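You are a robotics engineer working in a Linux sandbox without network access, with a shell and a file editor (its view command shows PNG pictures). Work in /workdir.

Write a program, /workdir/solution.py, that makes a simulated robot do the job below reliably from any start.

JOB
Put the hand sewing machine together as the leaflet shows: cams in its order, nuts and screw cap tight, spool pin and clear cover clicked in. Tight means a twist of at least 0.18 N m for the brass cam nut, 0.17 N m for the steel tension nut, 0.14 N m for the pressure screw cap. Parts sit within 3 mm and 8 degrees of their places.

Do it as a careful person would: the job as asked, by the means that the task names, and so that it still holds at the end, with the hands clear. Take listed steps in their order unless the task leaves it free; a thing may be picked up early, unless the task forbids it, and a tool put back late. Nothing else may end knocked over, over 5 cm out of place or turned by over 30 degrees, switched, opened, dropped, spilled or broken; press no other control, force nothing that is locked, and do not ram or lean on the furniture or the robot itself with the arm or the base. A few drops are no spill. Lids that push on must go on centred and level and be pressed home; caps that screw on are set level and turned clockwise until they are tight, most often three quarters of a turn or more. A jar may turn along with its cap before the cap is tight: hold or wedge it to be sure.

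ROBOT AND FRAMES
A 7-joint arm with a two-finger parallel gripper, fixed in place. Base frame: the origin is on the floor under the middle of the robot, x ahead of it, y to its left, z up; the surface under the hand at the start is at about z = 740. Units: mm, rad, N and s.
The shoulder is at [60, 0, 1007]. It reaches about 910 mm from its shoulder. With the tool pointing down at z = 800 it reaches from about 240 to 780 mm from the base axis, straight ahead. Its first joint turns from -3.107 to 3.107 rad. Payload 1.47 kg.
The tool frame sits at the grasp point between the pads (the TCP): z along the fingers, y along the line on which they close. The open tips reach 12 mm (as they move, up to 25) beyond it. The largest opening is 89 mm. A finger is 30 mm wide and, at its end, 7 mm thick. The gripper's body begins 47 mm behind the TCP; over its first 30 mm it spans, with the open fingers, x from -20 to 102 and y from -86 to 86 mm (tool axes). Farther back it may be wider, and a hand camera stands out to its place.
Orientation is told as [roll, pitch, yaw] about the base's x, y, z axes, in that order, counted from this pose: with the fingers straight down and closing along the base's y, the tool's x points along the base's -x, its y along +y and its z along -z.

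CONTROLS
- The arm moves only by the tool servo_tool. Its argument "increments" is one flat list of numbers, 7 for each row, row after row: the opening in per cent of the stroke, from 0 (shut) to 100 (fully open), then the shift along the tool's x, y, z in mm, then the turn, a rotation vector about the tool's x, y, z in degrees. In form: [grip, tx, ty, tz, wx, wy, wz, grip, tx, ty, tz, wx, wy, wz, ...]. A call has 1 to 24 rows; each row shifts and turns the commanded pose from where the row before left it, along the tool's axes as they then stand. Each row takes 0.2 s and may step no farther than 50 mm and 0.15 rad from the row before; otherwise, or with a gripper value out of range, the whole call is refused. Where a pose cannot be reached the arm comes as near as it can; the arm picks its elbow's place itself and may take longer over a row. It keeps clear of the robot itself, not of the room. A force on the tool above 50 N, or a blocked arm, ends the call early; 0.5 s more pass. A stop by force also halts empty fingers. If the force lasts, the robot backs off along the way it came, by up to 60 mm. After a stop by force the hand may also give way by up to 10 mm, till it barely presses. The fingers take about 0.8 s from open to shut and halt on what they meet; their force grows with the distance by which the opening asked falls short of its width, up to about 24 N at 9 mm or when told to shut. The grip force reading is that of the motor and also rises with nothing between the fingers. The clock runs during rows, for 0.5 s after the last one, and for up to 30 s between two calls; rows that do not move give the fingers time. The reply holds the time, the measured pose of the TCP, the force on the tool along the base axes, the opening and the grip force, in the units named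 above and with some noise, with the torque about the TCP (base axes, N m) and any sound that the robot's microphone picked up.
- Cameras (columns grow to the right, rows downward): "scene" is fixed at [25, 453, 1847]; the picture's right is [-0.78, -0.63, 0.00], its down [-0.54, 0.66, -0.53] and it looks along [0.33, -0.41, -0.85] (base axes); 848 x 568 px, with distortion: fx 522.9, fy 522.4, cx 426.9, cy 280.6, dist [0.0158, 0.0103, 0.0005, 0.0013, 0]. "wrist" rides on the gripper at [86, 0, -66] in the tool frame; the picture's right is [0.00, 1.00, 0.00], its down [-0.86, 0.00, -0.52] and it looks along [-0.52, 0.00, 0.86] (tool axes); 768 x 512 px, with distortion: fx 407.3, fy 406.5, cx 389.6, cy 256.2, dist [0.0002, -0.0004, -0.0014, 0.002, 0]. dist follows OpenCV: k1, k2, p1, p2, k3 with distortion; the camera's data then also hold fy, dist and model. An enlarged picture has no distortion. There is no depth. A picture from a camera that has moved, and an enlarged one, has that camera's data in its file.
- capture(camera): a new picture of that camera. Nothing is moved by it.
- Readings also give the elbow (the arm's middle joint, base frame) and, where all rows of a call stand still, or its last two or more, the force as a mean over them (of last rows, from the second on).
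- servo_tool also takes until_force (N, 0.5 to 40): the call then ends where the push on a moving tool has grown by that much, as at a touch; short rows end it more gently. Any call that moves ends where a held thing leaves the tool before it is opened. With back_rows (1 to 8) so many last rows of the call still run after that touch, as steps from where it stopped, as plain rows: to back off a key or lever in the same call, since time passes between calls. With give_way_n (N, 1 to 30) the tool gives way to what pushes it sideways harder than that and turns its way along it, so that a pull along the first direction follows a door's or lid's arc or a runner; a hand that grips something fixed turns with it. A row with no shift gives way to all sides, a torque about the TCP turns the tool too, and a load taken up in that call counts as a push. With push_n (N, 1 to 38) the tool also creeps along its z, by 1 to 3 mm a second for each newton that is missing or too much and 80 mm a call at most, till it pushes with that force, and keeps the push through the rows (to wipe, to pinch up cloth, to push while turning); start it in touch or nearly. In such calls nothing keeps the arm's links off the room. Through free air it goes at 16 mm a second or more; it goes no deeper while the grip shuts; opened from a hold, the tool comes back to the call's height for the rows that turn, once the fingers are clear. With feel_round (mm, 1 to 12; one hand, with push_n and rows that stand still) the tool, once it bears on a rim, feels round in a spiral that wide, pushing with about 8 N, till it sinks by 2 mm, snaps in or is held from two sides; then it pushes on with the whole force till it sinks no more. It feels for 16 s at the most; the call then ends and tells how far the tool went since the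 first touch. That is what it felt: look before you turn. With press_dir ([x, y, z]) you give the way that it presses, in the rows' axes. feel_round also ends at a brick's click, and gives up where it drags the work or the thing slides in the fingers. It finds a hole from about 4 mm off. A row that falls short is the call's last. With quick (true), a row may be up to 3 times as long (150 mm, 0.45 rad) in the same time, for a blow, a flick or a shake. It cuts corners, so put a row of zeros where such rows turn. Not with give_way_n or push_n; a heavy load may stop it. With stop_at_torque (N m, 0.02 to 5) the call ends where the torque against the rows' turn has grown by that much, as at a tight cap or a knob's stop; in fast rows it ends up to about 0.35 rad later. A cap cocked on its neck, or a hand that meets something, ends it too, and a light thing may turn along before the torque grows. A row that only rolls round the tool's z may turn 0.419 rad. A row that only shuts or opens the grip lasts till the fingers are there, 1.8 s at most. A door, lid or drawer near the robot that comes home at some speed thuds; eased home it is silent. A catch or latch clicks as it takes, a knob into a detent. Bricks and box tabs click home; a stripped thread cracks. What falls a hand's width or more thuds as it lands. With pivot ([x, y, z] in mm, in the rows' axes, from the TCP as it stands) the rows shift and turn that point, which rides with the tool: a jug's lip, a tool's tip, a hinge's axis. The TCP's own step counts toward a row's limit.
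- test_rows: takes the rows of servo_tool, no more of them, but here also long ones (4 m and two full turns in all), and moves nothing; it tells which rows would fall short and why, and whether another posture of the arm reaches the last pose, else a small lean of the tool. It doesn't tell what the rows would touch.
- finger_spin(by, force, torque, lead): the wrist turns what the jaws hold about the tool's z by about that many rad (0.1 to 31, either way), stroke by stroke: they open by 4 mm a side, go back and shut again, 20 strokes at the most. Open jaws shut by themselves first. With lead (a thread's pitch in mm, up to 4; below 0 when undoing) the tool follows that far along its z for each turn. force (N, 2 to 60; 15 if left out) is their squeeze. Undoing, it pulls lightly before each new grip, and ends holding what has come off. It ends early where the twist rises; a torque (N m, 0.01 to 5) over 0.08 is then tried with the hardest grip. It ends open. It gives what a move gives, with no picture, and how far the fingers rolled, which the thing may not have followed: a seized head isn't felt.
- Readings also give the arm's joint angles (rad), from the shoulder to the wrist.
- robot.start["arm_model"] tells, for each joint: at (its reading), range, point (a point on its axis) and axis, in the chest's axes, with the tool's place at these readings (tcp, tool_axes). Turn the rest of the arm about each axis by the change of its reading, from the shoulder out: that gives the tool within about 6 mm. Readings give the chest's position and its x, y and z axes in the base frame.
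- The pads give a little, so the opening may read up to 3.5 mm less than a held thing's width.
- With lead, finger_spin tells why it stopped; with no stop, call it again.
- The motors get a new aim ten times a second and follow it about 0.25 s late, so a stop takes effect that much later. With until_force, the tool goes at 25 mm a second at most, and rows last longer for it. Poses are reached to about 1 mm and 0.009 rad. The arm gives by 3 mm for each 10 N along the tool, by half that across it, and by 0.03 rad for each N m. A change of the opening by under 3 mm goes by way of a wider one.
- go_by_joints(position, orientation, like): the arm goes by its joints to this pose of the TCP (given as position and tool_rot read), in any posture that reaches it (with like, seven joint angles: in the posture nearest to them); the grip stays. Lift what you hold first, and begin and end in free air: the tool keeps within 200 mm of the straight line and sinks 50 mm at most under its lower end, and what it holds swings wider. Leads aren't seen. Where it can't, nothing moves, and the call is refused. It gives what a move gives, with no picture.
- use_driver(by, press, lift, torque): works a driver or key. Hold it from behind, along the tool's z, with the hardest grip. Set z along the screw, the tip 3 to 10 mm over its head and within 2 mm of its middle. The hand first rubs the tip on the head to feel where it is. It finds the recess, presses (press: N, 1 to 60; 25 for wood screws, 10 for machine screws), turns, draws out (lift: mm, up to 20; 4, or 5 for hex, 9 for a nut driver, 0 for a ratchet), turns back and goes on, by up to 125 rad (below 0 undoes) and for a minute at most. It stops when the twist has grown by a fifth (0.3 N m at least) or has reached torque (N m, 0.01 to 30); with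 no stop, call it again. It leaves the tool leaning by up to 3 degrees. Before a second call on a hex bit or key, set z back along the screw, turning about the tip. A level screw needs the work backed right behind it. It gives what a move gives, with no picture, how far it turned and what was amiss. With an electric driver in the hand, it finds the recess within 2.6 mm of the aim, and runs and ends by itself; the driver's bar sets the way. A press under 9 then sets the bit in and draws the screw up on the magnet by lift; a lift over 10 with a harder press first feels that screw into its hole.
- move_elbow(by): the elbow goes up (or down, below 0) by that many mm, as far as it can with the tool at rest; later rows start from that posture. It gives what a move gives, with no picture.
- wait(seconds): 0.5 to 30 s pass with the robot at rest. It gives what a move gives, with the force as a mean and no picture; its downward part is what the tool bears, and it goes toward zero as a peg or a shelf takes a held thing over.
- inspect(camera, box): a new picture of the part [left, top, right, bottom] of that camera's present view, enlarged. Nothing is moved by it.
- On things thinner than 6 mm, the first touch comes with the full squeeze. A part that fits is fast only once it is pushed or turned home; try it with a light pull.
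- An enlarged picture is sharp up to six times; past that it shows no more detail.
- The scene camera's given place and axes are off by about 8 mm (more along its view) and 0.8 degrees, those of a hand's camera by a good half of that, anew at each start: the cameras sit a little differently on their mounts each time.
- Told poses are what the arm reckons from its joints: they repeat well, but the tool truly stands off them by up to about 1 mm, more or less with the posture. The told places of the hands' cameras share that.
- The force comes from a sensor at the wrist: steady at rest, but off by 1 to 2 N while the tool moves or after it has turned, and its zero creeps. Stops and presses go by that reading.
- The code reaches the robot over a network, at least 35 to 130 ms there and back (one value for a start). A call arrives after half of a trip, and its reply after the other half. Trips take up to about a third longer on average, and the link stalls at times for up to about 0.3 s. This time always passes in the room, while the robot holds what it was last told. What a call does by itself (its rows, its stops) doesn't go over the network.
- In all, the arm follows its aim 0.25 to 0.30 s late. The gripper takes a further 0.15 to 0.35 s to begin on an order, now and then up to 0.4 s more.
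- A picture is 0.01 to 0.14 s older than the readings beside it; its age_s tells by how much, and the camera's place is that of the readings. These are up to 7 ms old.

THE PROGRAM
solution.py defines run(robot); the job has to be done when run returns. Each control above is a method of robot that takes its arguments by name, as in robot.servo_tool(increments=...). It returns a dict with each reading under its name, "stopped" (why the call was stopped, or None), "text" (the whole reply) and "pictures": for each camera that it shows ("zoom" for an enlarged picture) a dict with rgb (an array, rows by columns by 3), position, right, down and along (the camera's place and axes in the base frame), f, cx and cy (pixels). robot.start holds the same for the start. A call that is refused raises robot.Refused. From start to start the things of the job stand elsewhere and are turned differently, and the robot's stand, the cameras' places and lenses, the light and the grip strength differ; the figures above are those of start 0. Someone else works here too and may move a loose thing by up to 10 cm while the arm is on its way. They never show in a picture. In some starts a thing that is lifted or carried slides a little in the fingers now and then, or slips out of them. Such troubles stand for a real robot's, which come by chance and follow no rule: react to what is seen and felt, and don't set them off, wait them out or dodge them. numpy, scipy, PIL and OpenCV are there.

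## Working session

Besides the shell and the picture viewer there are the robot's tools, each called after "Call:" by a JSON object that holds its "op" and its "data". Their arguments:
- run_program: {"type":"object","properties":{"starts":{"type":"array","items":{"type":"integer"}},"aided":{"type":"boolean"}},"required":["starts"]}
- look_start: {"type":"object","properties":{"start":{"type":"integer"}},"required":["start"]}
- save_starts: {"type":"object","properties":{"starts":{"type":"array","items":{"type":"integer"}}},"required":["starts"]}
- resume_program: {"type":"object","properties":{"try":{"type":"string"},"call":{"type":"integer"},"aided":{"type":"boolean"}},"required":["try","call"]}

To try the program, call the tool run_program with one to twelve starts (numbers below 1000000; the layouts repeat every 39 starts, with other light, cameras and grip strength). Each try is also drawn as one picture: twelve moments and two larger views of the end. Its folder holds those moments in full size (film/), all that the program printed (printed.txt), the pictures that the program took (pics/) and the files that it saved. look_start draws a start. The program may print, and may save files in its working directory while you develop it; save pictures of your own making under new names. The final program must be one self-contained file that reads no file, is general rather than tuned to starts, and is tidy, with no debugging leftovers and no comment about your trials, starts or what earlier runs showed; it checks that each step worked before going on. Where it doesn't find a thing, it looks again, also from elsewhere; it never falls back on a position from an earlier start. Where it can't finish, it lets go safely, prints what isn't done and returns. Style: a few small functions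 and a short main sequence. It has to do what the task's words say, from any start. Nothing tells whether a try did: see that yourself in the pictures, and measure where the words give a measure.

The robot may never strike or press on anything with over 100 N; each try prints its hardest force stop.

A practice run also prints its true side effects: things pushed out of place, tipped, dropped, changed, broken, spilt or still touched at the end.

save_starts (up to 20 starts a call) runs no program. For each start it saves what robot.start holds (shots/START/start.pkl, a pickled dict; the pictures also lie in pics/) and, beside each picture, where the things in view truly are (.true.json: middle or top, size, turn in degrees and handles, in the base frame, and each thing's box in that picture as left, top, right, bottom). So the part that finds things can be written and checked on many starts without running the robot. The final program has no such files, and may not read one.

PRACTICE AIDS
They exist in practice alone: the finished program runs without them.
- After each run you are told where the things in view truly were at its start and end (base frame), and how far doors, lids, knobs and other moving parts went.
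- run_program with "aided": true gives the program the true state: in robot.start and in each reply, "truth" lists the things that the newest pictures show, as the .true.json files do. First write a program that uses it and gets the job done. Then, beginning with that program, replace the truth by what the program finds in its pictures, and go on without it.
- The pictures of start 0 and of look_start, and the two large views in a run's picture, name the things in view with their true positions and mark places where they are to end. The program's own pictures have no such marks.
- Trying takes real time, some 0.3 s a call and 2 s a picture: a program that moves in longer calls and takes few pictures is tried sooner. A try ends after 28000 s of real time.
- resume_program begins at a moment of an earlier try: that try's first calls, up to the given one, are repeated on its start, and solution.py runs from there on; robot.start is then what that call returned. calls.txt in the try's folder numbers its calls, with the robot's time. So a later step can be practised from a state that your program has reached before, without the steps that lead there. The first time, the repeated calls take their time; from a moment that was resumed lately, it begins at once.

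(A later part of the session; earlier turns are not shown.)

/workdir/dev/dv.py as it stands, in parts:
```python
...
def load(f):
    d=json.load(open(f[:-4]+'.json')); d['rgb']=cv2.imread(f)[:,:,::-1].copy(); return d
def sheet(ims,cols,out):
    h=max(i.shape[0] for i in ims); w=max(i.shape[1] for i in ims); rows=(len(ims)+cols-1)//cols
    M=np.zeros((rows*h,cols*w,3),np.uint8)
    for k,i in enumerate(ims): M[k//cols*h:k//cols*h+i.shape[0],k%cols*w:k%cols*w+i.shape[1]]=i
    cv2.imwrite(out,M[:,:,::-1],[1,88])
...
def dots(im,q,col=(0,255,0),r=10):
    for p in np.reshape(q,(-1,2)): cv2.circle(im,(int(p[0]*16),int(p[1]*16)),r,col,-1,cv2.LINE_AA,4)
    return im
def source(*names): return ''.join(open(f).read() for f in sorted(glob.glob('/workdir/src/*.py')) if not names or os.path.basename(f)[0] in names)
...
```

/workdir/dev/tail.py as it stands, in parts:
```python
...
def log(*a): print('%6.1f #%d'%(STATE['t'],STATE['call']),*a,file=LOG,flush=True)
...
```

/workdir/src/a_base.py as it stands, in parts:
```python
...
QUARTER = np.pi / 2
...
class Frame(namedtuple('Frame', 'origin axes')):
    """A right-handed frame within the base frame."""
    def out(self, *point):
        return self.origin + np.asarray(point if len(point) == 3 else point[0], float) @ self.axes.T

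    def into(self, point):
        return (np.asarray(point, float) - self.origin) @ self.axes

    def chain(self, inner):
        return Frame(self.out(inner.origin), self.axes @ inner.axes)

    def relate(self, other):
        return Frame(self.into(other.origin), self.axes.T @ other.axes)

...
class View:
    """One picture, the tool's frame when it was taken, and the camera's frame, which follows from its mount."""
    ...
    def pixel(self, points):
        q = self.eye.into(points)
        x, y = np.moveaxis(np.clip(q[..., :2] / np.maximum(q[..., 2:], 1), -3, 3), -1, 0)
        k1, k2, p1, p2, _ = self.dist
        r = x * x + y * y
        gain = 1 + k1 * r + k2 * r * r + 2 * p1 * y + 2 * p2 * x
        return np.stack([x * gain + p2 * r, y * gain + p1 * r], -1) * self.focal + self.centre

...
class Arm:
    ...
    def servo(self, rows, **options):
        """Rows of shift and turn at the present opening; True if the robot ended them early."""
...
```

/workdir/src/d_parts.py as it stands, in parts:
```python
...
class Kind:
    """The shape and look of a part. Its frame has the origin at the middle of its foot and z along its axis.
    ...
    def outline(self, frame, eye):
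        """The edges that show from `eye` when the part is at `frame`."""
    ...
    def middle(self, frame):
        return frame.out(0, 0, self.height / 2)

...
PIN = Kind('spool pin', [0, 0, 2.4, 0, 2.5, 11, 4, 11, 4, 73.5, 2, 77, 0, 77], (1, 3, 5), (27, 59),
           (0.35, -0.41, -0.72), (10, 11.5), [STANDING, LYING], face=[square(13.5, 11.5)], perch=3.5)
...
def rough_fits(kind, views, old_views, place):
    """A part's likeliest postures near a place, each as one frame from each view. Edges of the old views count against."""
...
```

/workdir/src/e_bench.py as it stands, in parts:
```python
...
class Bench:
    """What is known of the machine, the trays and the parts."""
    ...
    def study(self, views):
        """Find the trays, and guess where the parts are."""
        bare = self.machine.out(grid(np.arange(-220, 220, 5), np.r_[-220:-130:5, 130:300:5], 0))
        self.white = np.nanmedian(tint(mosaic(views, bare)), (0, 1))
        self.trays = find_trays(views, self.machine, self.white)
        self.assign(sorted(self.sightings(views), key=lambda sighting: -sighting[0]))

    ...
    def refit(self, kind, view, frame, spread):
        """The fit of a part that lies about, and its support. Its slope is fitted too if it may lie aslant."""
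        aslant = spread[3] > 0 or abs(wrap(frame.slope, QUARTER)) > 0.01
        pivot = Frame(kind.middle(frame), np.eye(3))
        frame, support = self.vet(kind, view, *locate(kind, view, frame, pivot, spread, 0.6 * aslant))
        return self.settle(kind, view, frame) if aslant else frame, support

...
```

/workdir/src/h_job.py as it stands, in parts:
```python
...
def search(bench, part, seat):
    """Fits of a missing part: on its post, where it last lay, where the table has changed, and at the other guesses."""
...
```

```bash
cd /workdir; ls runs/036_start29/loc_07[2-3]*jpg runs/036_start29/loc_08[3-7]*jpg; python3 - <<'E'
import cv2,glob,numpy as np
def g(r,n): return cv2.imread(glob.glob(f'runs/036_start{r}/loc_{n:03d}_*.jpg')[0])
rows=[g(29,72),g(29,73),np.hstack([g(29,83),g(29,85),g(29,69)]),g(32,76),np.hstack([g(32,77),g(32,78),g(32,79)]),g(32,100)]
cv2.imwrite('v/a.jpg',np.vstack(rows))
E
f=runs/036_start32/log.txt; awk '$2>="#739" && $2<="#765" && length($2)==4' $f | cut -c1-240
```

```text
runs/036_start29/loc_072_scrut_spoolpin.jpg
runs/036_start29/loc_073_scrut_spoolpin.jpg
runs/036_start29/loc_083_sight_spoolpin.jpg
runs/036_start29/loc_084_look_on_post_spoolpin.jpg
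runs/036_start29/loc_085_examine_spoolpin.jpg
runs/036_start29/loc_086_scrut_spoolpin.jpg
runs/036_start29/loc_087_scrut_spoolpin.jpg
1224.2 #739 LOC 77 sight spool pin d [ 1.3 -1.8  0. ] rot [-0.   0.  -0.3] sup 0.66  cpu 0.1
1227.7 #740    . servo 4 {'until_force': 8} [ 632.5 -144.3  789. ] F [-0.2 -0.2  0.2] Tz 0.0 w 14.8 0.1 j [-0.8  0.7  0.4  1.7  0.4  0.9 -1.9] | 
1229.6 #741    . servo 6 {'until_force': 5} [ 632.8 -144.5  769.5] F [-0.1  0.3  1.1] Tz 0.02 w 14.8 0.0 j [-0.8  0.8  0.4  1.7  0.4  0.8 -1.9] | 
1231.5 #742    . servo 1  [ 632.9 -144.8  769.3] F [-0.4  0.1  2.2] Tz 0.0 w 7.6 27.3 j [-0.8  0.8  0.4  1.7  0.4  0.8 -1.9] | 
1231.5 #742 ROUTE top 320 len 502 cpu 0.4
1237.5 #743    . servo 24  [ 547.3   52.  1059.8] F [1.2 1.5 0.4] Tz -0.04 w 7.6 27.6 j [ 0.3  0.7  0.1  1.  -0.7  2.2 -0.8] | 
1238.4 #744    . servo 1  [ 547.5   52.  1044. ] F [1.4 1.8 1.3] Tz -0.05 w 7.6 28.1 j [ 0.3  0.7  0.1  1.  -0.7  2.2 -0.8] | 
1239.3 #745    . servo 1  [ 547.5   52.  1035.7] F [1.4 1.5 0.9] Tz -0.05 w 7.6 27.7 j [ 0.3  0.7  0.1  1.1 -0.7  2.2 -0.7] | 
1240.2 #746    . servo 1  [ 547.4   52.1 1036. ] F [1.3 1.6 0.9] Tz -0.05 w 7.6 27.8 j [ 0.3  0.7  0.1  1.1 -0.7  2.2 -0.7] | 
1240.2 #746      lift 19.4 xy [-0.2  0.3]
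1241.9 #747    . servo 5 {'until_force': 6} [ 547.6   51.5 1025.8] F [ 0.4 -0.4  0.2] Tz -0.01 w 7.6 28.2 j [ 0.3  0.7  0.1  1.1 -0.7  2.2 -0.7] | stopped in row 5: touch
1241.9 #747      lift 9.2 xy [0.4 0.5]
1259.2 #748    . servo 3 {'push_n': 8, 'feel_round': 3} [ 546.3   49.2 1021. ] F [ 0.7 -0.4  8.3] Tz -0.06 w 7.6 27.5 j [ 0.3  0.7  0.1  1.1 -0.7  2.2 -0.7] | the tool went since the first touch: [-1.1, -2.4, -4.5]
1259.2 #748      lift 4.5 xy [ 2.8 -1. ]
1260.6 #749    . servo 3 {'until_force': 6} [ 546.1   49.1 1021.2] F [-0.3 -0.5  0.9] Tz 0.04 w 7.6 28.0 j [ 0.3  0.7  0.1  1.1 -0.7  2.2 -0.7] | stopped in row 3: touch
1260.6 #749      lift 4.6 xy [ 2.6 -1.2]
1277.9 #750    . servo 3 {'push_n': 8, 'feel_round': 3} [ 545.9   52.2 1016.9] F [ 0.3 -1.5  8.5] Tz 0.09 w 7.9 27.9 j [ 0.3  0.7  0.1  1.1 -0.7  2.2 -0.7] | the tool went since the first touch: [-0.2, 2.9, -4.3]
1277.9 #750      lift 0.5 xy [-0.4 -2.3]
1279.2 #751    . servo 3 {'push_n': 18} [ 545.9   52.9 1016. ] F [ 0.6 -0.1 16.4] Tz 0.11 w 7.9 28.1 j [ 0.4  0.7  0.1  1.1 -0.7  2.2 -0.7] | 
1280.5 #752    . servo 3 {'push_n': 28} [ 546.    52.7 1007.7] F [ 1.  -0.3 16.1] Tz 0.14 w 7.9 28.3 j [ 0.3  0.7  0.1  1.1 -0.7  2.2 -0.7] | 
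1282.4 #753    . servo 1  [ 546.2   52.8 1007.3] F [-0.4 -0.4  0. ] Tz 0.03 w 13.7 0.0 j [ 0.3  0.7  0.1  1.1 -0.7  2.1 -0.7] | 
1283.7 #754    . servo 3  [ 544.5   53.2 1023.5] F [-0.5 -0.3 -0.2] Tz 0.03 w 13.7 0.0 j [ 0.3  0.7  0.1  1.1 -0.7  2.2 -0.7] | 
1283.7 #754      astray [-1.5  0.5  0.2] deg 1.2
1284.8 #755    . servo 2  [ 545.3   52.1 1083.2] F [-0.6  0.3 -0.3] Tz 0.07 w 13.7 0.1 j [ 0.4  0.7  0.1  0.9 -0.7  2.3 -0.9] | 
1284.8 #755      astray [-0.7 -0.6 -0.1] deg 1.3
1284.8 #756 LOC 78 look_on_post spool pin d [-0.   0.2  0.7] rot [-0.  0.  0.] sup 0.31  cpu 0.0
1286.5 #757    . servo 1  [ 527.8   49.3 1120.3] F [-0.2  0.2 -0.5] Tz 0.03 w 88.7 0.1 j [ 0.4  0.7  0.1  0.9 -0.7  2.4 -0.9] | 
1286.5 #757      astray [-0.3 -1.5  0.3] deg 1.2
1288.0 #758    . go_by 0  [ 516.     7.4 1126.2] F [-1.  -0.6 -0.1] Tz 0.01 w 88.7 0.1 j [ 0.2  0.4 -0.1  1.1 -0.3  2.1 -0.6] | 
1289.4 #759    . go_by 0  [ 498.8  -34.  1131.2] F [-1.9 -0.6 -0.5] Tz 0.0 w 88.7 0.1 j [ 0.1 -0.  -0.2  1.6 -0.   1.7 -0.4] | 
1290.9 #760    . go_by 0  [ 479.   -71.2 1136.9] F [-2.1 -1.2 -0.4] Tz 0.07 w 88.7 0.1 j [-0.2 -0.5 -0.   2.1  0.1  1.1 -0.2] | 
1292.1 #761    . wait 0 {'seconds': 0.5} [ 479.2  -71.2 1137.2] F [-2.  -1.2 -0.4] Tz 0.07 w 88.7 0.0 j [-0.2 -0.5 -0.   2.1  0.1  1.1 -0.2] | 
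1292.1 #762 LOC 79 look_on_post spool pin d [-0.  -0.6  0.4] rot [ 0. -0.  0.] sup 0.50  cpu 0.0
1294.2 #763    . go_by 0  [ 578.2 -317.1 1145.8] F [-1.7 -0.9 -0.4] Tz 0.06 w 88.7 0.0 j [-0.6  0.3  0.   1.2  0.   1.4 -0.2] | 
1295.3 #764    . wait 0 {'seconds': 0.5} [ 578.2 -316.9 1145.7] F [-2.  -0.7 -0.4] Tz 0.05 w 88.7 0.0 j [-0.6  0.3  0.   1.2  0.   1.4 -0.2] | 
1295.3 #765 LOC 80 examine spool pin d [-15.7   5.6   0. ] rot [ 0.  -0.  14.9] sup 0.06  cpu 0.1
```

View /workdir/v/a.jpg

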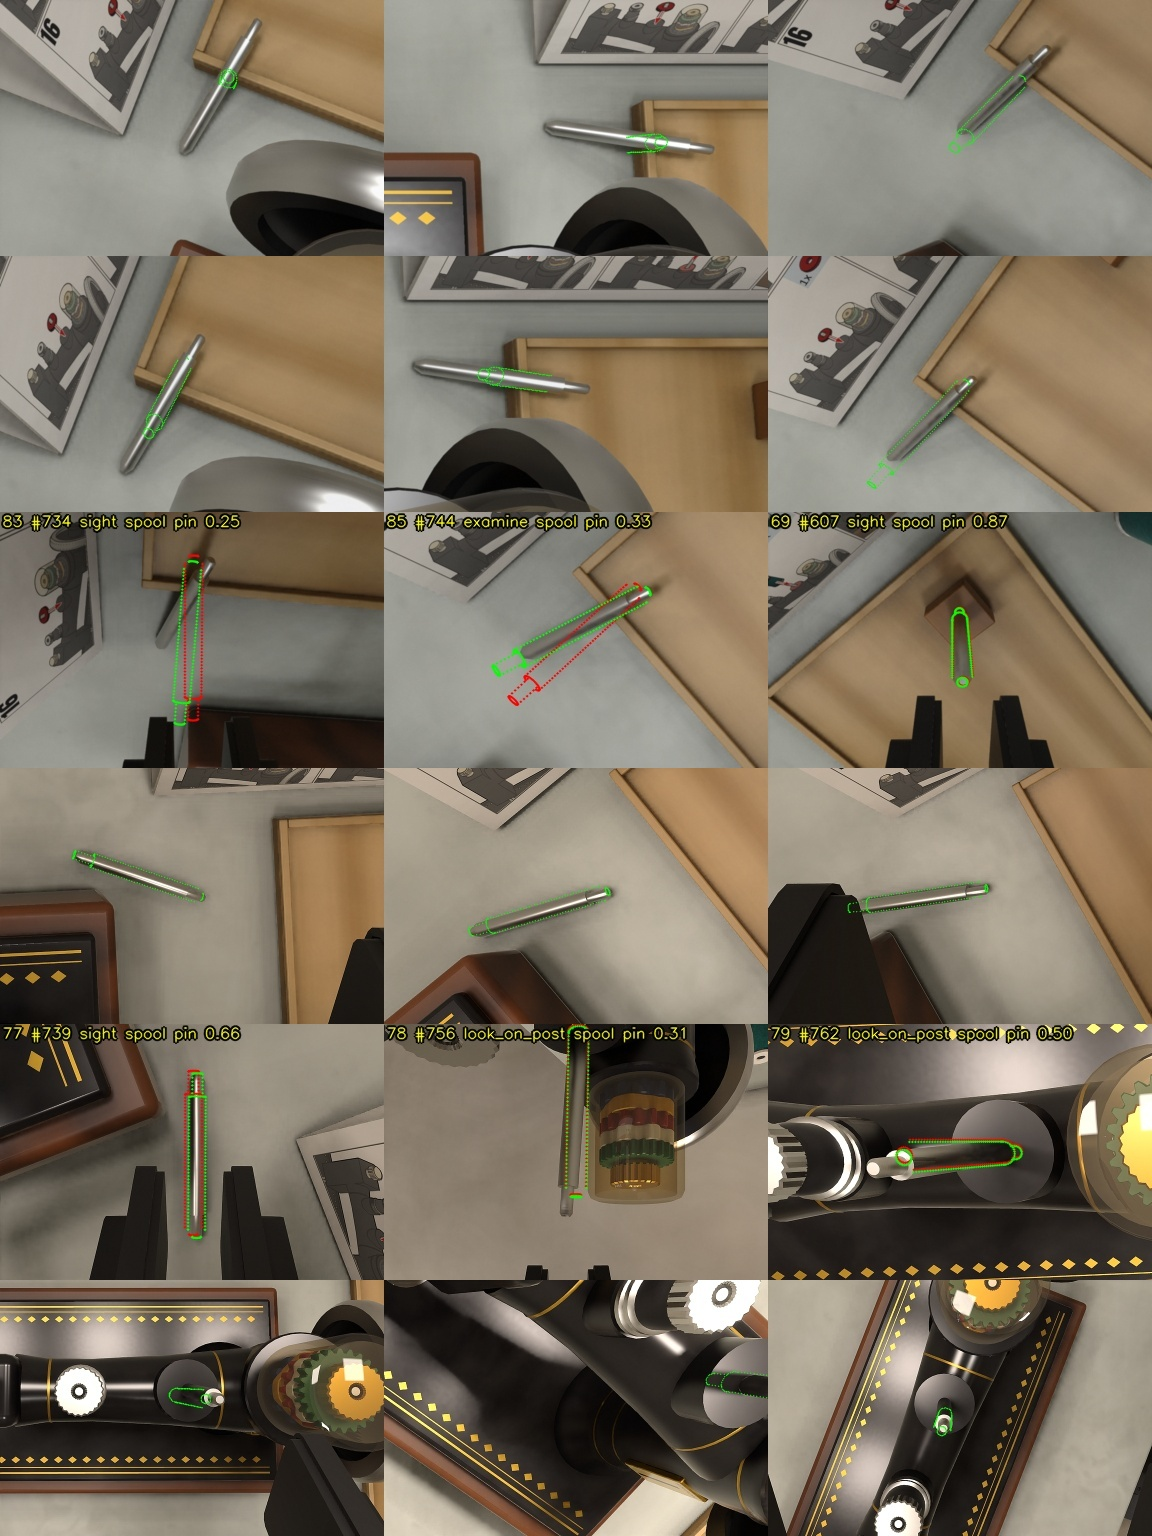

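```bash
cd /workdir; f=runs/036_start33/log.txt; awk '$2>="#328" && $2<="#346" && length($2)==4' $f | cut -c1-200; grep -c "forearm\|leant" runs/03[3-6]*/log.txt | grep -v ":0"; echo; python3 - <<'E'
import re,glob,numpy as np
for f in sorted(glob.glob('runs/03[4-6]*/log.txt')):
    m=[]
    for l in open(f):
        g=re.search(r'\. servo.*?\[([^\]]*)\] F.* j \[([^\]]*)\]',l)
        if g:
            j=np.array(g[2].split(),float); p=np.array(g[1].split(),float)
            if abs(j[2])>0.55 and j[1]>0.3: m.append((l.split()[1],j[2],j[1],p[2]))
    print(f[5:-8],len(m),max(m,key=lambda x:abs(x[1])) if m else '')
E
cat dev/t51.py; grep -n "elbow" runs/036_start33/calls.txt | head -3; sed -n 1,5p runs/036_start33/calls.txt | cut -c1-200
```

```text
 494.9 #328    . servo 1  [ 356.2 -346.5 1142.6] F [ 0.2 -0.5 -0.3] Tz 0.0 w 34.5 0.1 j [-0.8 -0.4 -0.   2.1 -0.   1.1  0. ] | 
 496.7 #329    . go_by 0  [ 419.6 -388.4 1135. ] F [ 0.1 -0.2 -0.4] Tz 0.02 w 34.5 0.1 j [-0.8  0.2  0.   1.3 -0.   1.6  0.6] | 
 498.2 #330    . go_by 0  [ 456.9 -394.6 1127.7] F [ 0.3 -0.7 -0.6] Tz 0.1 w 34.5 0.0 j [-1.1  0.6  0.3  0.9  0.2  1.9  1.2] | 
 500.3 #331    . go_by 0  [ 556.7 -455.7 1119.5] F [ 0.3 -0.7 -0.6] Tz 0.22 w 34.5 0.1 j [-1.2  0.7  0.4  0.8  0.5  1.5  1.7] | 
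 502.3 #332    . servo 7  [ 561.2 -460.5  853.3] F [ 0.4 -0.7 -0.9] Tz 0.2 w 34.5 0.0 j [-1.2  0.9  0.4  1.3  0.6  1.   1.3] | 
 502.3 #333 LOC 51 sight brass cam nut d [ 1.2 -0.2  0. ] rot [-0. -0. -0.] sup 0.64 truth-fit [-0.3  0.3 -0.3] tilt 180 cpu 0.1
 505.6 #334    . servo 4 {'until_force': 8} [ 562.5 -459.9  793. ] F [-0.2  0.2  0.2] Tz -0.05 w 34.5 0.2 j [-1.2  1.   0.4  1.3  0.6  0.9  1.2] | 
 507.6 #335    . servo 7 {'until_force': 5} [ 562.5 -459.8  768.2] F [ 0.  -0.5  0.8] Tz 0.04 w 34.5 0.1 j [-1.2  1.   0.4  1.3  0.6  0.9  1.2] | 
 509.0 #336    . servo 1  [ 562.4 -459.7  768.5] F [ 0.1 -0.3  0.8] Tz 0.04 w 27.6 27.7 j [-1.2  1.   0.4  1.3  0.6  0.9  1.2] | 
 509.0 #336 ROUTE top 131 len 951 cpu 1.9
 516.5 #337    . servo 24  [ 578.  -133.7  855.8] F [-0.3  0.   0.3] Tz -0.15 w 27.6 28.0 j [-0.7  0.5  0.5  1.7 -0.2  1.1  0.7] | 
 521.9 #338    . servo 24  [540.3 254.5 856.1] F [ 0.  -0.3  0.2] Tz -0.09 w 27.6 27.8 j [-0.8  0.9  1.3  2.1 -0.5  0.6 -1. ] | 
 523.8 #339    . servo 10  [495.6 298.8 833.5] F [-0.1 -0.1 -0.3] Tz -0.04 w 27.6 27.6 j [-0.7  1.2  1.3  1.9 -0.5  0.9 -1.4] | the forearm leant on something, up to 24 N / stopped in row 7: the arm w
 523.8 #339 FAILED the brass cam nut could not be carried there
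 523.8 #339 ROUTE top 235 len 947 cpu 1.8
 531.0 #340    . servo 24  [531.8 -31.2 959.3] F [-0.1 -0.2 -0.1] Tz -0.15 w 27.6 28.2 j [-1.8  0.2  1.8  2.1 -0.3  1.  -0. ] | the forearm leant on something, up to 9 N
 537.2 #341    . servo 24  [ 562.6 -407.5  862.4] F [-0.4 -0.3 -0.1] Tz -0.05 w 27.6 27.9 j [-1.3  0.9  0.7  1.2  0.1  1.2  1.4] | 
 540.2 #342    . servo 8  [ 562.2 -460.1  795.4] F [-0.1  0.  -0.4] Tz 0.0 w 27.6 28.2 j [-1.4  1.   0.7  1.4  0.3  0.8  1.4] | 
 540.2 #343 LOC 52 feel_hold brass cam nut d [ 0.3  0.  -0.2] rot [-0.  -5.6 -0. ] sup 0.77 truth-fit [-1.3 -0.2 -0.1] tilt 180 cpu 0.1
 542.0 #344    . servo 1  [ 560.9 -460.   786.2] F [-0.2 -0.5 -0.6] Tz 0.04 w 27.6 27.9 j [-1.4  1.1  0.7  1.3  0.3  0.9  1.3] | 
 542.8 #345    . servo 1  [ 561.9 -460.   786.1] F [ 0.  -0.1 -0.7] Tz 0.02 w 27.6 27.4 j [-1.4  1.1  0.7  1.3  0.3  0.9  1.3] | 
 544.5 #346    . servo 6 {'until_force': 3} [ 562.2 -460.1  772.2] F [0.5 0.1 0.1] Tz 0.0 w 27.6 28.2 j [-1.4  1.1  0.7  1.3  0.3  0.8  1.3] | stopped in row 6: touch
runs/036_start33/log.txt:9

034_start11 0 
034_start12 15 ('#189', np.float64(-1.0), np.float64(0.7), np.float64(1119.9))
034_start14 0 
034_start15 0 
034_start17 0 
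034_start18 0 
034_start19 0 
034_start21 0 
035_start1 0 
035_start16 0 
035_start22 0 
035_start23 0 
035_start25 0 
035_start26 0 
035_start3 4 ('#402', np.float64(-0.6), np.float64(1.2), np.float64(852.0))
035_start8 8 ('#162', np.float64(-0.7), np.float64(0.5), np.float64(905.7))
036_start23 0 
036_start27 0 
036_start28 0 
036_start29 0 
036_start30 0 
036_start31 0 
036_start32 0 
036_start33 87 ('#555', np.float64(1.8), np.float64(0.5), np.float64(1119.7))
from t50 import *
class FakeArm:
    def __init__(s,S): s.S=S; s.used=[]
    def place_eye(s,i): s.i=i
    def look_at(s,p,size):
        best=None
        for z in s.S['looks'][s.i]['zooms']:
            v=View(dict(z,rgb=np.zeros((1,1,3),np.uint8)),Frame(*z['tool']),Frame(*s.S['mount'])); d=np.abs((v.pixel(p)-[384,256])/[1.5,1]).max()
            if best is None or d<best[0]: best=(d,z)
        s.used.append((s.i,int(best[0]),unpack(best[1],s.S['mount']))); return s.used[-1][2]
def rig(B,s):
    B.arm=FakeArm(s); B.lookouts=[(i,) for i in range(10)]; B.first_views=[unpack(l['first'],s['mount']) for l in s['looks']]
    B.look_around=lambda:[unpack(l['view'],s['mount']) for l in s['looks']]
_peaks=peaks
def all_changes(B,k):
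    src=source('e'); i=src.index('    def changes('); j=src.index('    def obstacles(')
    import textwrap; G=dict(globals()); exec(textwrap.dedent(src[i:j]).replace('[:5]','[:30]'),G); return G['changes'](B,k)
if __name__=='__main__':
    ims=[]; only=[int(a) for a in sys.argv[2:]]
    for n,(name,B,s,k,t,hits) in enumerate(cases()):
        if (only and n not in only[int(sys.argv[1])::2]) or (not only and n%2!=int(sys.argv[1])) or not hits: continue
        rig(B,s); ch=all_changes(B,k); d=[np.linalg.norm((p-t['centre'])[:2]) for p,_ in ch]; r=int(np.argmin(d))
        t0=time.time(); f,sup=B.scrutinise(k,*ch[r]); dt=time.time()-t0
        if f is None: print(n,name,k.name,'none'); continue
        print(n,name[5:],k.name[:9],t['tilt'],'| rank',r,'%.0f'%d[r],[u[:2] for u in B.arm.used],'sup %.2f'%sup,'slope %.0f'%np.degrees(f.slope),(k.middle(f)-t['centre']).round(),'%.0fs'%dt,flush=True)
        for _,_,view in B.arm.used:
            im=dots(view.rgb.copy(),view.pixel(k.outline(f,view.eye.origin)[:,0]),r=24); q=np.clip(view.pixel(np.array(t['centre'])),200,[568,312]).astype(int)
            ims.append(label(cv2.resize(im[q[1]-200:q[1]+200,q[0]-200:q[0]+200],(160,160),interpolation=cv2.INTER_AREA),'%d %.2f %.0f/%d'%(n,sup,np.degrees(f.slope),t['tilt'])))
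    sheet(ims,9,'v/%s.jpg'%'ab'[int(sys.argv[1])])
1 5.0 s servo_tool
2 6.2 s go_by_joints
3 7.4 s go_by_joints
4 8.6 s go_by_joints
5 9.6 s wait
```

```bash
cd /workdir; cat > dev/t72.py <<'E'
from dv import *
exec(source())
def run_views(run):
    S=pickle.load(open(f'runs/{run}/study.pkl','rb')); P=f'runs/{run}/pics/'
    fs=sorted(glob.glob(P+'*.png'),key=lambda f:int(os.path.basename(f).split('_')[0]))
    def eye(d): return Frame(np.array(d['position']),Rotation.from_matrix(np.transpose([d['right'],d['down'],d['along']])).as_matrix())
    wr=[f for f in fs if 'wrist' in f]; T0=Frame(*S['tools'][0])
    J={f:json.load(open(f[:-4]+'.json')) for f in wr[:16]}
    i0=min(range(1,6),key=lambda i:np.linalg.norm(T0.out(86,0,-66)-J[wr[i]]['position'])+100*np.linalg.norm(T0.axes[:,1]-J[wr[i]]['right'])+(i==2)*1000)
    nom=T0.relate(eye(J[wr[i0]])); inv=nom.relate(Frame(np.zeros(3),np.eye(3)))
    def view(f): d=load(f); return View(d,eye(d).chain(inv),Frame(*S['mount']))
    B=Bench.__new__(Bench); B.machine=Frame(*S['machine']); B.sheet=Frame(*S['sheet']); B.trays=[Frame(*t) for t in S['trays']]; B.white=S['white']; B.loose=[]; B.fixed=[]
    B.first_views=[view(f) for f in wr[i0:i0+10]]
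    return B,fs,view
if __name__=='__main__':
  for run in ('036_start29','036_start32'):
    B,fs,view=run_views(run); print(len(fs),[os.path.basename(f) for f in fs[:6]])
    calls=[l.split() for l in open(f'runs/{run}/calls.txt')]; pc=[c for c in calls if c[3] in('inspect','capture')]
    print(len(pc),[(c[0],os.path.basename(f)) for c,f in zip(pc,fs[len(fs)-len(pc):]) if 654<int(c[0])<680 or 725<int(c[0])<740])
E
python3 dev/t72.py; cat dev/t50.py; cat dev/raw.py
```

```text
376 ['000_scene.png', '000_wrist.png', '008_wrist.png', '011_wrist.png', '016_wrist.png', '021_wrist.png']
374 [('657', '714_zoom.png'), ('661', '718_zoom.png'), ('665', '722_zoom.png'), ('668', '726_zoom.png'), ('672', '730_zoom.png'), ('676', '734_zoom.png'), ('726', '785_zoom.png'), ('730', '789_zoom.png'), ('734', '794_zoom.png')]
374 ['000_scene.png', '000_wrist.png', '006_wrist.png', '010_wrist.png', '013_wrist.png', '018_wrist.png']
372 [('673', '730_zoom.png'), ('678', '735_zoom.png'), ('728', '786_zoom.png'), ('731', '789_zoom.png'), ('734', '792_zoom.png'), ('739', '798_zoom.png')]
from sc import *
def ground(B,eye,point,h=0):
    for level in (225,BED,BED-4,TRAY_FLOOR,0):
        p=cast(eye,point,B.machine.origin[2]+level+h)
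        if abs(B.on_floor(p)[2]+h-p[2])<1: break
    return p-h*UP
def settle(B,kind,eye,frame):
    foot=kind.foot(frame); return frame.moved(ground(B,eye,foot)-foot)
def discover(B,kind,view,first,place,W=0.7,N=4):
    eye=view.eye.origin; R=int(38+np.hypot(kind.radius,kind.height/2)); points=place+grid(np.arange(-R,R+1),np.arange(-R,R+1),8)
    field=edge_field(view.sample(points),1.2)-W*edge_field(first.sample(points),1.0); found=[]
    for p in kind.postures():
        frame=kind.resting(place,*p); score=match(field,cast(eye,kind.outline(frame,eye),place[2]+8)-points[R,R])
        at=np.unravel_index(score.argmax(),score.shape); found.append((score[at],p,frame.moved(points[at]-points[R,R])))
    found.sort(key=lambda f:-f[0]); out=[]
    for rest in kind.rests:
        c=[f for f in found if abs(f[1][1]-rest)<0.01]
        if c: out.append((c[0][0],0,c[0][2]))
    free=[]
    for sc,p,f in found:
        if all(np.linalg.norm(kind.middle(f)-kind.middle(g))>6 or f.axes[:,2]@g.axes[:,2]<0.85 for _,_,g in free): free.append((sc,1,f))
        if len(free)==N: break
    res=[]
    for sc,fr,f in out+free:
        f=settle(B,kind,eye,f)
        if fr:
            pv=Frame(kind.middle(f),f.axes)
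            f,sup=locate(kind,view,f,Frame(kind.middle(f),np.eye(3)),(2,2,0,0.07,0.07,0.1*bool(kind.period)),0.6)
            f=settle(B,kind,eye,f); f,sup=locate(kind,view,f,Frame(kind.middle(f),np.eye(3)),(0,)*6,0.6)
        else: f,sup=locate(kind,view,f,Frame(kind.middle(f),np.eye(3)),(3,3,0,0,0,0.2*bool(kind.period or not f.upright)))
        res.append((B.vet(kind,view,f,sup)[1],sc,fr,f))
    return res
def cases():
    for name,B,s in sets():
        items=list(s['items'])
        for n,(u,v,z) in {'start4_7':(-16,206,4),'start7_7':(-258,239,4),'start6_7':(-88,-45,64)}.items():
            if n==name: items.append((PIN,dict(centre=B.machine.out(u,v,z),tilt=90)))
        if name=='start9_7': items.append((CAP,dict(centre=B.machine.out(-100,137,12),tilt=90)))
        for k,t in items:
            hits=[]
            for i,l in enumerate(s['looks']):
                c=[]
                for j,z in enumerate(l['zooms']):
                    v=View(dict(z,rgb=np.zeros((1,1,3),np.uint8)),Frame(*z['tool']),Frame(*s['mount'])); q=v.pixel(np.array(t['centre']))
                    w=View(dict(l['view'],rgb=np.zeros((1,1,3),np.uint8)),Frame(*z['tool']),Frame(*s['mount']))
                    if np.abs(q-[384,256]).max()<200 and np.linalg.norm(w.pixel(np.array(t['centre']))-z['at'])<28: c.append((z['score'],i,j))
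                if c: hits.append(max(c))
            yield name,B,s,k,t,sorted(hits)[::-1]
def zoom(B,s,i,j):
    l=s['looks'][i]; z=l['zooms'][j]; view=unpack(z,s['mount']); first=unpack(l['first'],s['mount']); w=unpack(l['view'],s['mount'])
    return view,first,ground(B,w.eye.origin,w.eye.origin+w.rays(z['at'])[0],8)
if __name__=='__main__':
    ims=[]
    for n,(name,B,s,k,t,hits) in enumerate(cases()):
        if n%2!=int(sys.argv[1]): continue
        for sc,i,j in hits[:2]:
            view,first,place=zoom(B,s,i,j); t0=time.time(); res=discover(B,k,view,first,place); dt=time.time()-t0
            sup,c,fr,f=max(res,key=lambda r:r[0]-0.08*r[2])
            print(n,name[5:],k.name[:9],t['tilt'],'|',i,j,'sup %.2f c %.2f'%(sup,c),fr,'slope %.0f'%np.degrees(f.slope),(k.middle(f)-t['centre']).round(),'%.0fs'%dt,' '.join('%.2f'%r[0] for r in res),flush=True)
            im=dots(view.rgb.copy(),view.pixel(k.outline(f,view.eye.origin)[:,0]),r=24); q=np.clip(view.pixel(np.array(t['centre'])),200,[568,312]).astype(int)
            ims.append(label(cv2.resize(im[q[1]-200:q[1]+200,q[0]-200:q[0]+200],(160,160),interpolation=cv2.INTER_AREA),'%d %.2f %d %.0f/%d'%(n,sup,fr,np.degrees(f.slope),t['tilt'])))
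    sheet(ims,10,'v/%s.jpg'%'ab'[int(sys.argv[1])])
import sys,pickle,cv2,numpy as np
sys.path.insert(0,'/workdir/dev')
from dv import *
ims=[]
for a in sys.argv[3:]:
    d,n=a.split(':'); r=pickle.load(open('/workdir/runs/%s/loc_%03d.pkl'%(d,int(n)),'rb')); im=cv2.imdecode(r['pic']['png'],1)
    ims.append(label(cv2.resize(im,None,fx=float(sys.argv[2]),fy=float(sys.argv[2]),interpolation=cv2.INTER_AREA),a))
sheet(ims,int(sys.argv[1]),'/workdir/v/a.jpg')
```

```bash
cd /workdir; export OMP_NUM_THREADS=1; cat > dev/t73.py <<'E'
from t72 import *
import re
def scruts(run,kindname='spool pin'):
    B,fs,view=run_views(run); calls=[l.split() for l in open(f'runs/{run}/calls.txt')]; pc=[int(c[0]) for c in calls if c[3] in('inspect','capture')]; F=dict(zip(pc,fs[len(fs)-len(pc):]))
    for l in open(f'runs/{run}/log.txt'):
        if ' CHANGES ' in l: places=eval(l.split('CHANGES ')[1]); k=0
        g=re.search(r'#(\d+) SCRUT (\d+) (.*?) \[(\d) (\d) (\d)\]',l)
        if g:
            k+=1
            if g[3]==kindname:
                cs=[c for c in pc if c<=int(g[1])][-3:]
                yield int(g[2]),B,(lambda cs=cs:[view(F[c]) for c in cs]),[int(x) for x in g.groups()[3:]],B.machine.out(places[k-1]),l.split(kindname)[1].strip()
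if __name__=='__main__':
    ims=[]
    for run in ('036_start29','036_start32'):
        for n,B,vs,lk,place,l in scruts(run):
            print(run,n,B.machine.into(place).round(),l[:70])
            if n in(72,76) and (n==72)==(run[-2:]=='29'): ims+=[v.rgb[60:450,130:640] for v in vs()]
    sheet(ims,3,'v/a.jpg')
E
python3 dev/t73.py
```

```text
036_start29 72 [246. 118.   0.] [1 0 8] [268.2 106.   36.3] slope 157 sup 0.60 [] cpu 12.8
036_start29 73 [302. 107.   9.] [1 0 8] [271.2 108.   34.2] slope 128 sup 0.63 [] cpu 11.6
036_start29 74 [-263.   50.    9.] [3 0 5] [-219.9   26.9   12.9] slope 90 sup 0.24 [] cpu 11.2
036_start29 75 [-365.   -3.    9.] [7 0 2] None None sup 0.00 [] cpu 12.2
036_start29 76 [-258.   18.    9.] [3 7 0] [-202.1  -12.     4. ] slope 90 sup 0.17 [] cpu 10.1
036_start29 86 [248. 116.   0.] [8 1 0] [269.5 107.5  37.7] slope 158 sup 0.59 [] cpu 10.8
036_start29 87 [302. 107.   9.] [1 0 8] [261.7 107.4  41.7] slope 35 sup 0.55 [] cpu 10.8
036_start29 88 [-264.   50.    9.] [3 0 2] [-220.3   26.8   13. ] slope 90 sup 0.24 [] cpu 10.5
036_start29 89 [-365.   -3.    9.] [7 0 2] None None sup 0.00 [] cpu 11.3
036_start29 90 [439. -56.   9.] [6 9 8] None None sup 0.00 [] cpu 10.4
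036_start29 101 [248. 116.   0.] [8 0 1] [269.4 107.8  36.5] slope 22 sup 0.60 [] cpu 11.6
036_start29 102 [302. 107.   9.] [1 0 8] [270.2 108.1  35.2] slope 130 sup 0.63 [] cpu 13.4
036_start29 103 [-365.   -3.    9.] [7 0 2] None None sup 0.00 [] cpu 14.7
036_start29 104 [-263.   52.    9.] [3 0 5] [-212.2   20.5   12.6] slope 90 sup 0.19 [] cpu 12.3
036_start29 105 [-258.   18.    9.] [3 7 0] [-202.6  -12.8    4. ] slope 90 sup 0.33 [] cpu 11.3
036_start29 116 [246. 116.   0.] [1 0 8] [268.4 108.5  35.6] slope 154 sup 0.56 [] cpu 10.5
036_start29 117 [302. 107.   9.] [1 0 8] [260.8 107.4  41.6] slope 36 sup 0.61 [] cpu 10.7
036_start29 118 [-206.    2.    0.] [0 5 3] None None sup 0.00 [] cpu 10.6
036_start29 119 [-365.   -3.    9.] [7 0 2] [-343.   -30.5   31.6] slope 58 sup 0.01 [] cpu 11.5
036_start29 120 [-263.   50.    9.] [3 0 5] [-220.    26.1   13. ] slope 90 sup 0.23 [] cpu 10.6
036_start29 131 [244. 118.   0.] [1 0 8] [270.  107.6  36.5] slope 22 sup 0.62 [] cpu 10.2
036_start29 132 [302. 107.   9.] [1 0 8] [270.3 108.3  34.7] slope 129 sup 0.63 [] cpu 10.4
036_start29 133 [-263.   50.    9.] [3 0 5] [-220.2   25.7   13. ] slope 90 sup 0.26 [] cpu 10.0
036_start29 134 [-365.   -3.    9.] [7 0 2] [-394.   -35.3   13. ] slope 90 sup 0.16 [] cpu 11.8
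036_start29 135 [-206.    1.    0.] [0 5 7] [-134.7  -13.3   37.4] slope 15 sup 0.34 [] cpu 11.7
036_start29 146 [246. 116.   0.] [0 1 8] [267.6 105.1  36.6] slope 22 sup 0.57 [] cpu 11.0
036_start29 147 [302. 107.   9.] [1 0 8] [260.8 107.2  41.5] slope 36 sup 0.65 [] cpu 11.1
036_start29 148 [-263.   50.    9.] [3 0 2] [-219.9   27.2   13. ] slope 90 sup 0.25 [] cpu 10.7
036_start29 149 [-365.   -3.    9.] [7 0 2] None None sup 0.00 [] cpu 11.2
036_start29 150 [-257.   19.    9.] [3 7 0] [-202.6  -12.9    4. ] slope 90 sup 0.25 [] cpu 11.0
036_start29 161 [248. 116.   0.] [1 8 0] [276.6 106.5  37.4] slope 135 sup 0.55 [] cpu 10.7
036_start29 162 [302. 107.   9.] [1 0 8] [270.4 108.1  35.6] slope 131 sup 0.65 [] cpu 10.6
036_start29 163 [-365.   -3.    9.] [0 7 2] [-340.3  -54.4   30.7] slope 121 sup 0.00 [] cpu 11.6
036_start29 164 [-262.   50.    9.] [3 0 5] [-220.8   25.1   13. ] slope 90 sup 0.22 [] cpu 10.1
036_start29 165 [-257.   19.    9.] [3 7 0] [-220.3  -12.9   13. ] slope 90 sup 0.22 [] cpu 10.3
036_start29 176 [246. 116.   0.] [1 0 8] [270.4 106.4  35.4] slope 155 sup 0.65 [] cpu 10.5
036_start29 177 [302. 107.   9.] [1 0 8] [269.1 107.9  34.8] slope 129 sup 0.67 [] cpu 11.3
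036_start29 178 [-263.   50.    9.] [3 0 5] [-219.8   26.8   12.9] slope 90 sup 0.21 [] cpu 10.7
036_start29 179 [-365.   -3.    9.] [7 0 2] None None sup 0.00 [] cpu 12.6
036_start29 180 [-257.   19.    9.] [3 7 0] None None sup 0.00 [] cpu 11.3
036_start32 76 [232.  95.   0.] [6 8 9] [204.7 105.7   4. ] slope 90 sup 0.67 [] cpu 10.5
036_start32 81 [-368.  -57.    9.] [2 0 3] [-349.1  -59.5   13. ] slope 90 sup 0.00 [] cpu 11.4
036_start32 82 [208.  71.   0.] [4 2 6] [148.7  16.6  36.3] slope 161 sup 0.04 [] cpu 12.8
036_start32 83 [162.  51.  60.] [4 6 2] [137.1  -1.8  96.4] slope 160 sup 0.05 [] cpu 14.1
036_start32 84 [-270.  102.    9.] [0 2 6] [-250.3  117.2   42.9] slope 32 sup 0.08 [] cpu 13.8
036_start32 85 [ 432. -229.    0.] [9 1 7] [ 421.1 -190.5   13. ] slope 90 sup 0.47 [] cpu 11.9
036_start32 96 [-368.  -57.    9.] [2 0 3] [-350.1  -59.5   13. ] slope 90 sup 0.00 [] cpu 10.6
036_start32 97 [208.  71.   0.] [4 2 6] [151.7  29.7  37.3] slope 13 sup 0.01 [] cpu 10.8
036_start32 98 [162.  51.  60.] [4 6 2] [137.4  40.6  92.1] slope 38 sup 0.02 [] cpu 11.2
036_start32 99 [-270.  102.    9.] [2 0 6] [-266.7   86.2   13. ] slope 90 sup 0.04 [] cpu 11.1
036_start32 100 [ 55. -10. 214.] [0 4 1] [ 47.3  -3.1 252.5] slope 0 sup 0.35 [] cpu 11.0
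036_start32 111 [-368.  -57.    9.] [2 0 3] [-350.6  -60.5   13. ] slope 90 sup 0.00 [] cpu 10.2
036_start32 112 [208.  71.   0.] [4 2 6] None None sup 0.00 [] cpu 10.6
036_start32 113 [162.  51.  60.] [4 6 8] [159.1  48.3  99. ] slope 0 sup 0.03 [] cpu 10.7
036_start32 114 [-270.  102.    9.] [2 0 6] [-253.7  117.4   42.9] slope 32 sup 0.18 [] cpu 11.4
036_start32 115 [-131.  176.    0.] [5 0 2] None None sup 0.00 [] cpu 11.2
036_start32 126 [ 253. -172.    0.] [7 1 4] [ 295.1 -187.3   12.9] slope 90 sup 0.48 [] cpu 11.3
036_start32 127 [256. -91.   0.] [6 7 4] [ 260.2 -129.9    4. ] slope 90 sup 0.36 [] cpu 11.4
036_start32 128 [ 370. -162.    9.] [8 9 7] [ 432.8 -160.8   13. ] slope 90 sup 0.52 [] cpu 11.1
036_start32 129 [304.  -6.   9.] [1 8 9] [318.4 -14.8  46.1] slope 20 sup 0.39 [] cpu 10.4
036_start32 130 [ 439. -118.    9.] [8 9 7] [ 431.9 -142.4   47.5] slope 180 sup 0.42 [] cpu 11.0
036_start32 141 [ 253. -174.    0.] [7 1 4] [ 294.3 -187.2   13. ] slope 90 sup 0.55 [] cpu 10.8
036_start32 142 [ 368. -151.    9.] [8 9 7] [ 432.8 -161.1   13. ] slope 90 sup 0.39 [] cpu 10.7
036_start32 143 [304.  -6.   9.] [1 8 9] [300.8 -21.3  44.7] slope 26 sup 0.40 [] cpu 10.2
036_start32 144 [ 439. -118.    9.] [8 9 7] [ 429.4 -171.4   13. ] slope 90 sup 0.31 [] cpu 10.4
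036_start32 145 [302. -37.   9.] [1 8 9] [304.5 -81.7  46.1] slope 20 sup 0.22 [] cpu 10.6
036_start32 155 [ 252. -172.    0.] [4 7 1] [ 288.4 -185.1   13. ] slope 90 sup 0.48 [] cpu 11.3
036_start32 156 [ 368. -151.    9.] [8 9 7] [ 432.6 -161.    13. ] slope 90 sup 0.38 [] cpu 10.9
036_start32 157 [304.  -6.   9.] [1 8 9] [318.9 -14.7  46.1] slope 19 sup 0.40 [] cpu 11.5
036_start32 158 [ 439. -118.    9.] [8 9 7] [ 430.4 -169.2   13. ] slope 90 sup 0.33 [] cpu 11.6
036_start32 159 [302. -37.   9.] [1 8 9] [302.8 -80.7  43.3] slope 31 sup 0.13 [] cpu 11.7
036_start32 170 [ 224. -202.    0.] [4 8 7] [ 167.  -208.6   38. ] slope 167 sup 0.23 [] cpu 11.6
036_start32 171 [ 182. -229.    0.] [4 7 8] [ 209.6 -192.    31.3] slope 39 sup 0.38 [] cpu 11.7
036_start32 172 [ 110. -163.    0.] [8 1 0] [ 133.5 -207.3    4. ] slope 90 sup 0.40 [] cpu 11.5
036_start32 173 [366.  11.   9.] [8 9 1] [365.4 -25.9  13. ] slope 90 sup 0.39 [] cpu 11.5
036_start32 174 [375. -18.   9.] [9 8 0] [382.9  -3.7  13. ] slope 90 sup 0.48 [] cpu 11.4
```

View /workdir/v/a.jpg

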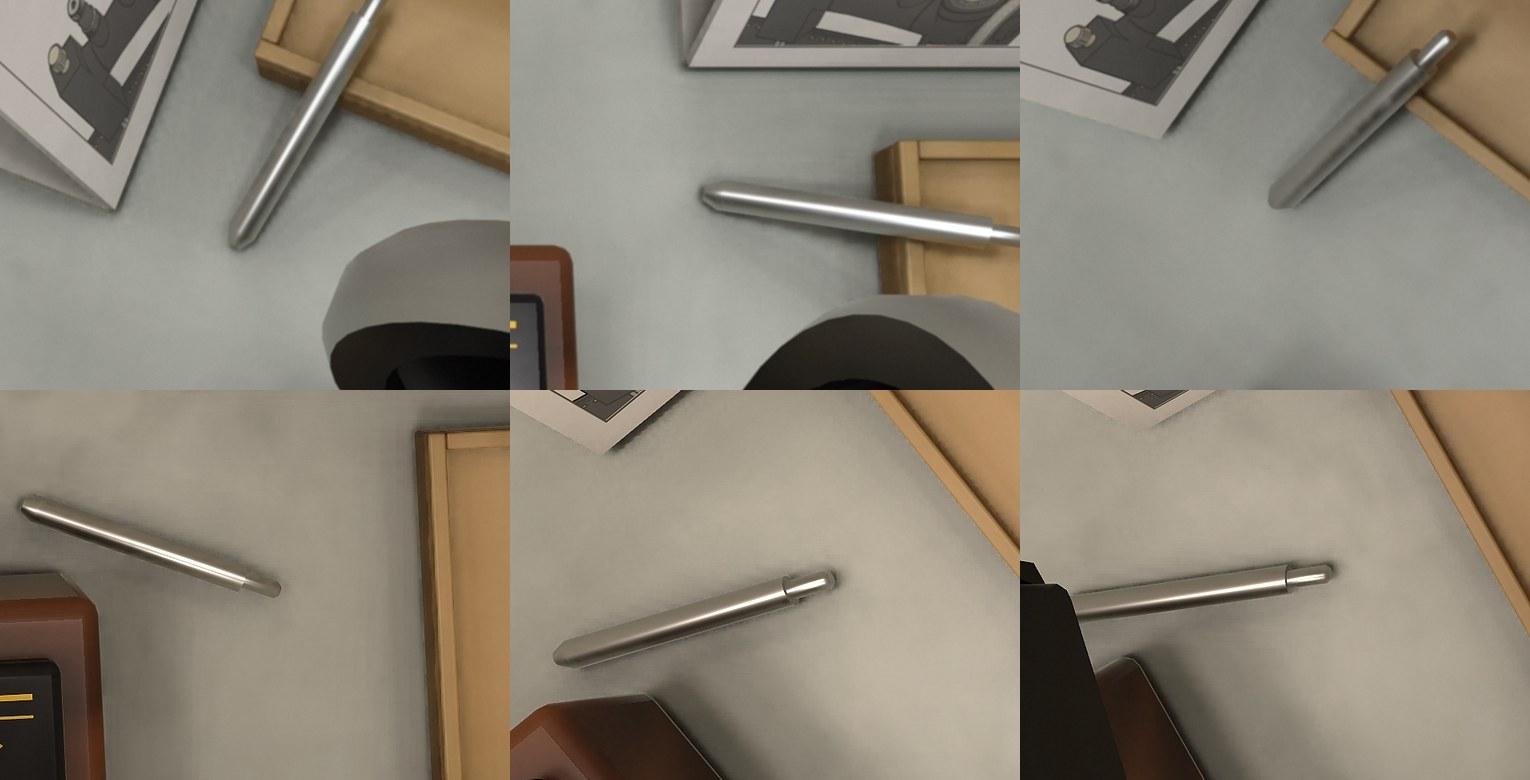

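```bash
cd /workdir; export OMP_NUM_THREADS=1; cat > dev/t74.py <<'E'
from t73 import *
def postures(self):
    step=4.5/self.size
    for slope in QUARTER+step*np.arange(-4,5):
        yield from product(np.linspace(0,2*np.pi,int(2*np.pi*np.sin(slope)/step)+1,endpoint=False),[slope],[0])
Kind.postures=postures
ims=[]
for run,N in (('036_start29',72),('036_start32',76)):
    for n,B,vs,lk,place,l in scruts(run):
        if n!=N: continue
        views=vs(); rf=rough_fits(PIN,views,[B.first_views[k] for k in lk],place)
        for c,frames in enumerate(rf):
            fits=[B.refit(PIN,v,f,(2,2,0,0.07,0.07,0)) for v,f in zip(views,frames)]
            print(run,'slope %.0f yaw %.0f'%(np.degrees(frames[0].slope),np.degrees(frames[0].yaw)),[(B.machine.into(PIN.middle(f)).round().tolist(),round(np.degrees(f.slope)),round(np.degrees(f.yaw)),round(float(s),2)) for f,s in fits])
            if c<2:
              for v,(f,s) in zip(views,fits):
                im=dots(v.rgb.copy(),v.pixel(PIN.outline(f,v.eye.origin)[:,0]),r=14); q=np.clip(v.pixel(PIN.middle(f)),[220,150],[548,362]).astype(int)
                ims.append(im[q[1]-150:q[1]+150,q[0]-220:q[0]+220])
sheet(ims,3,'v/a.jpg')
E
python3 dev/t74.py
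```

```text
Traceback (most recent call last):
  File "/workdir/dev/t74.py", line 11, in <module>
    views=vs(); rf=rough_fits(PIN,views,[B.first_views[k] for k in lk],place)
                   ~~~~~~~~~~^^^^^^^^^^^^^^^^^^^^^^^^^^^^^^^^^^^^^^^^^^^^^^^^
  File "<string>", line 720, in rough_fits
StopIteration
```

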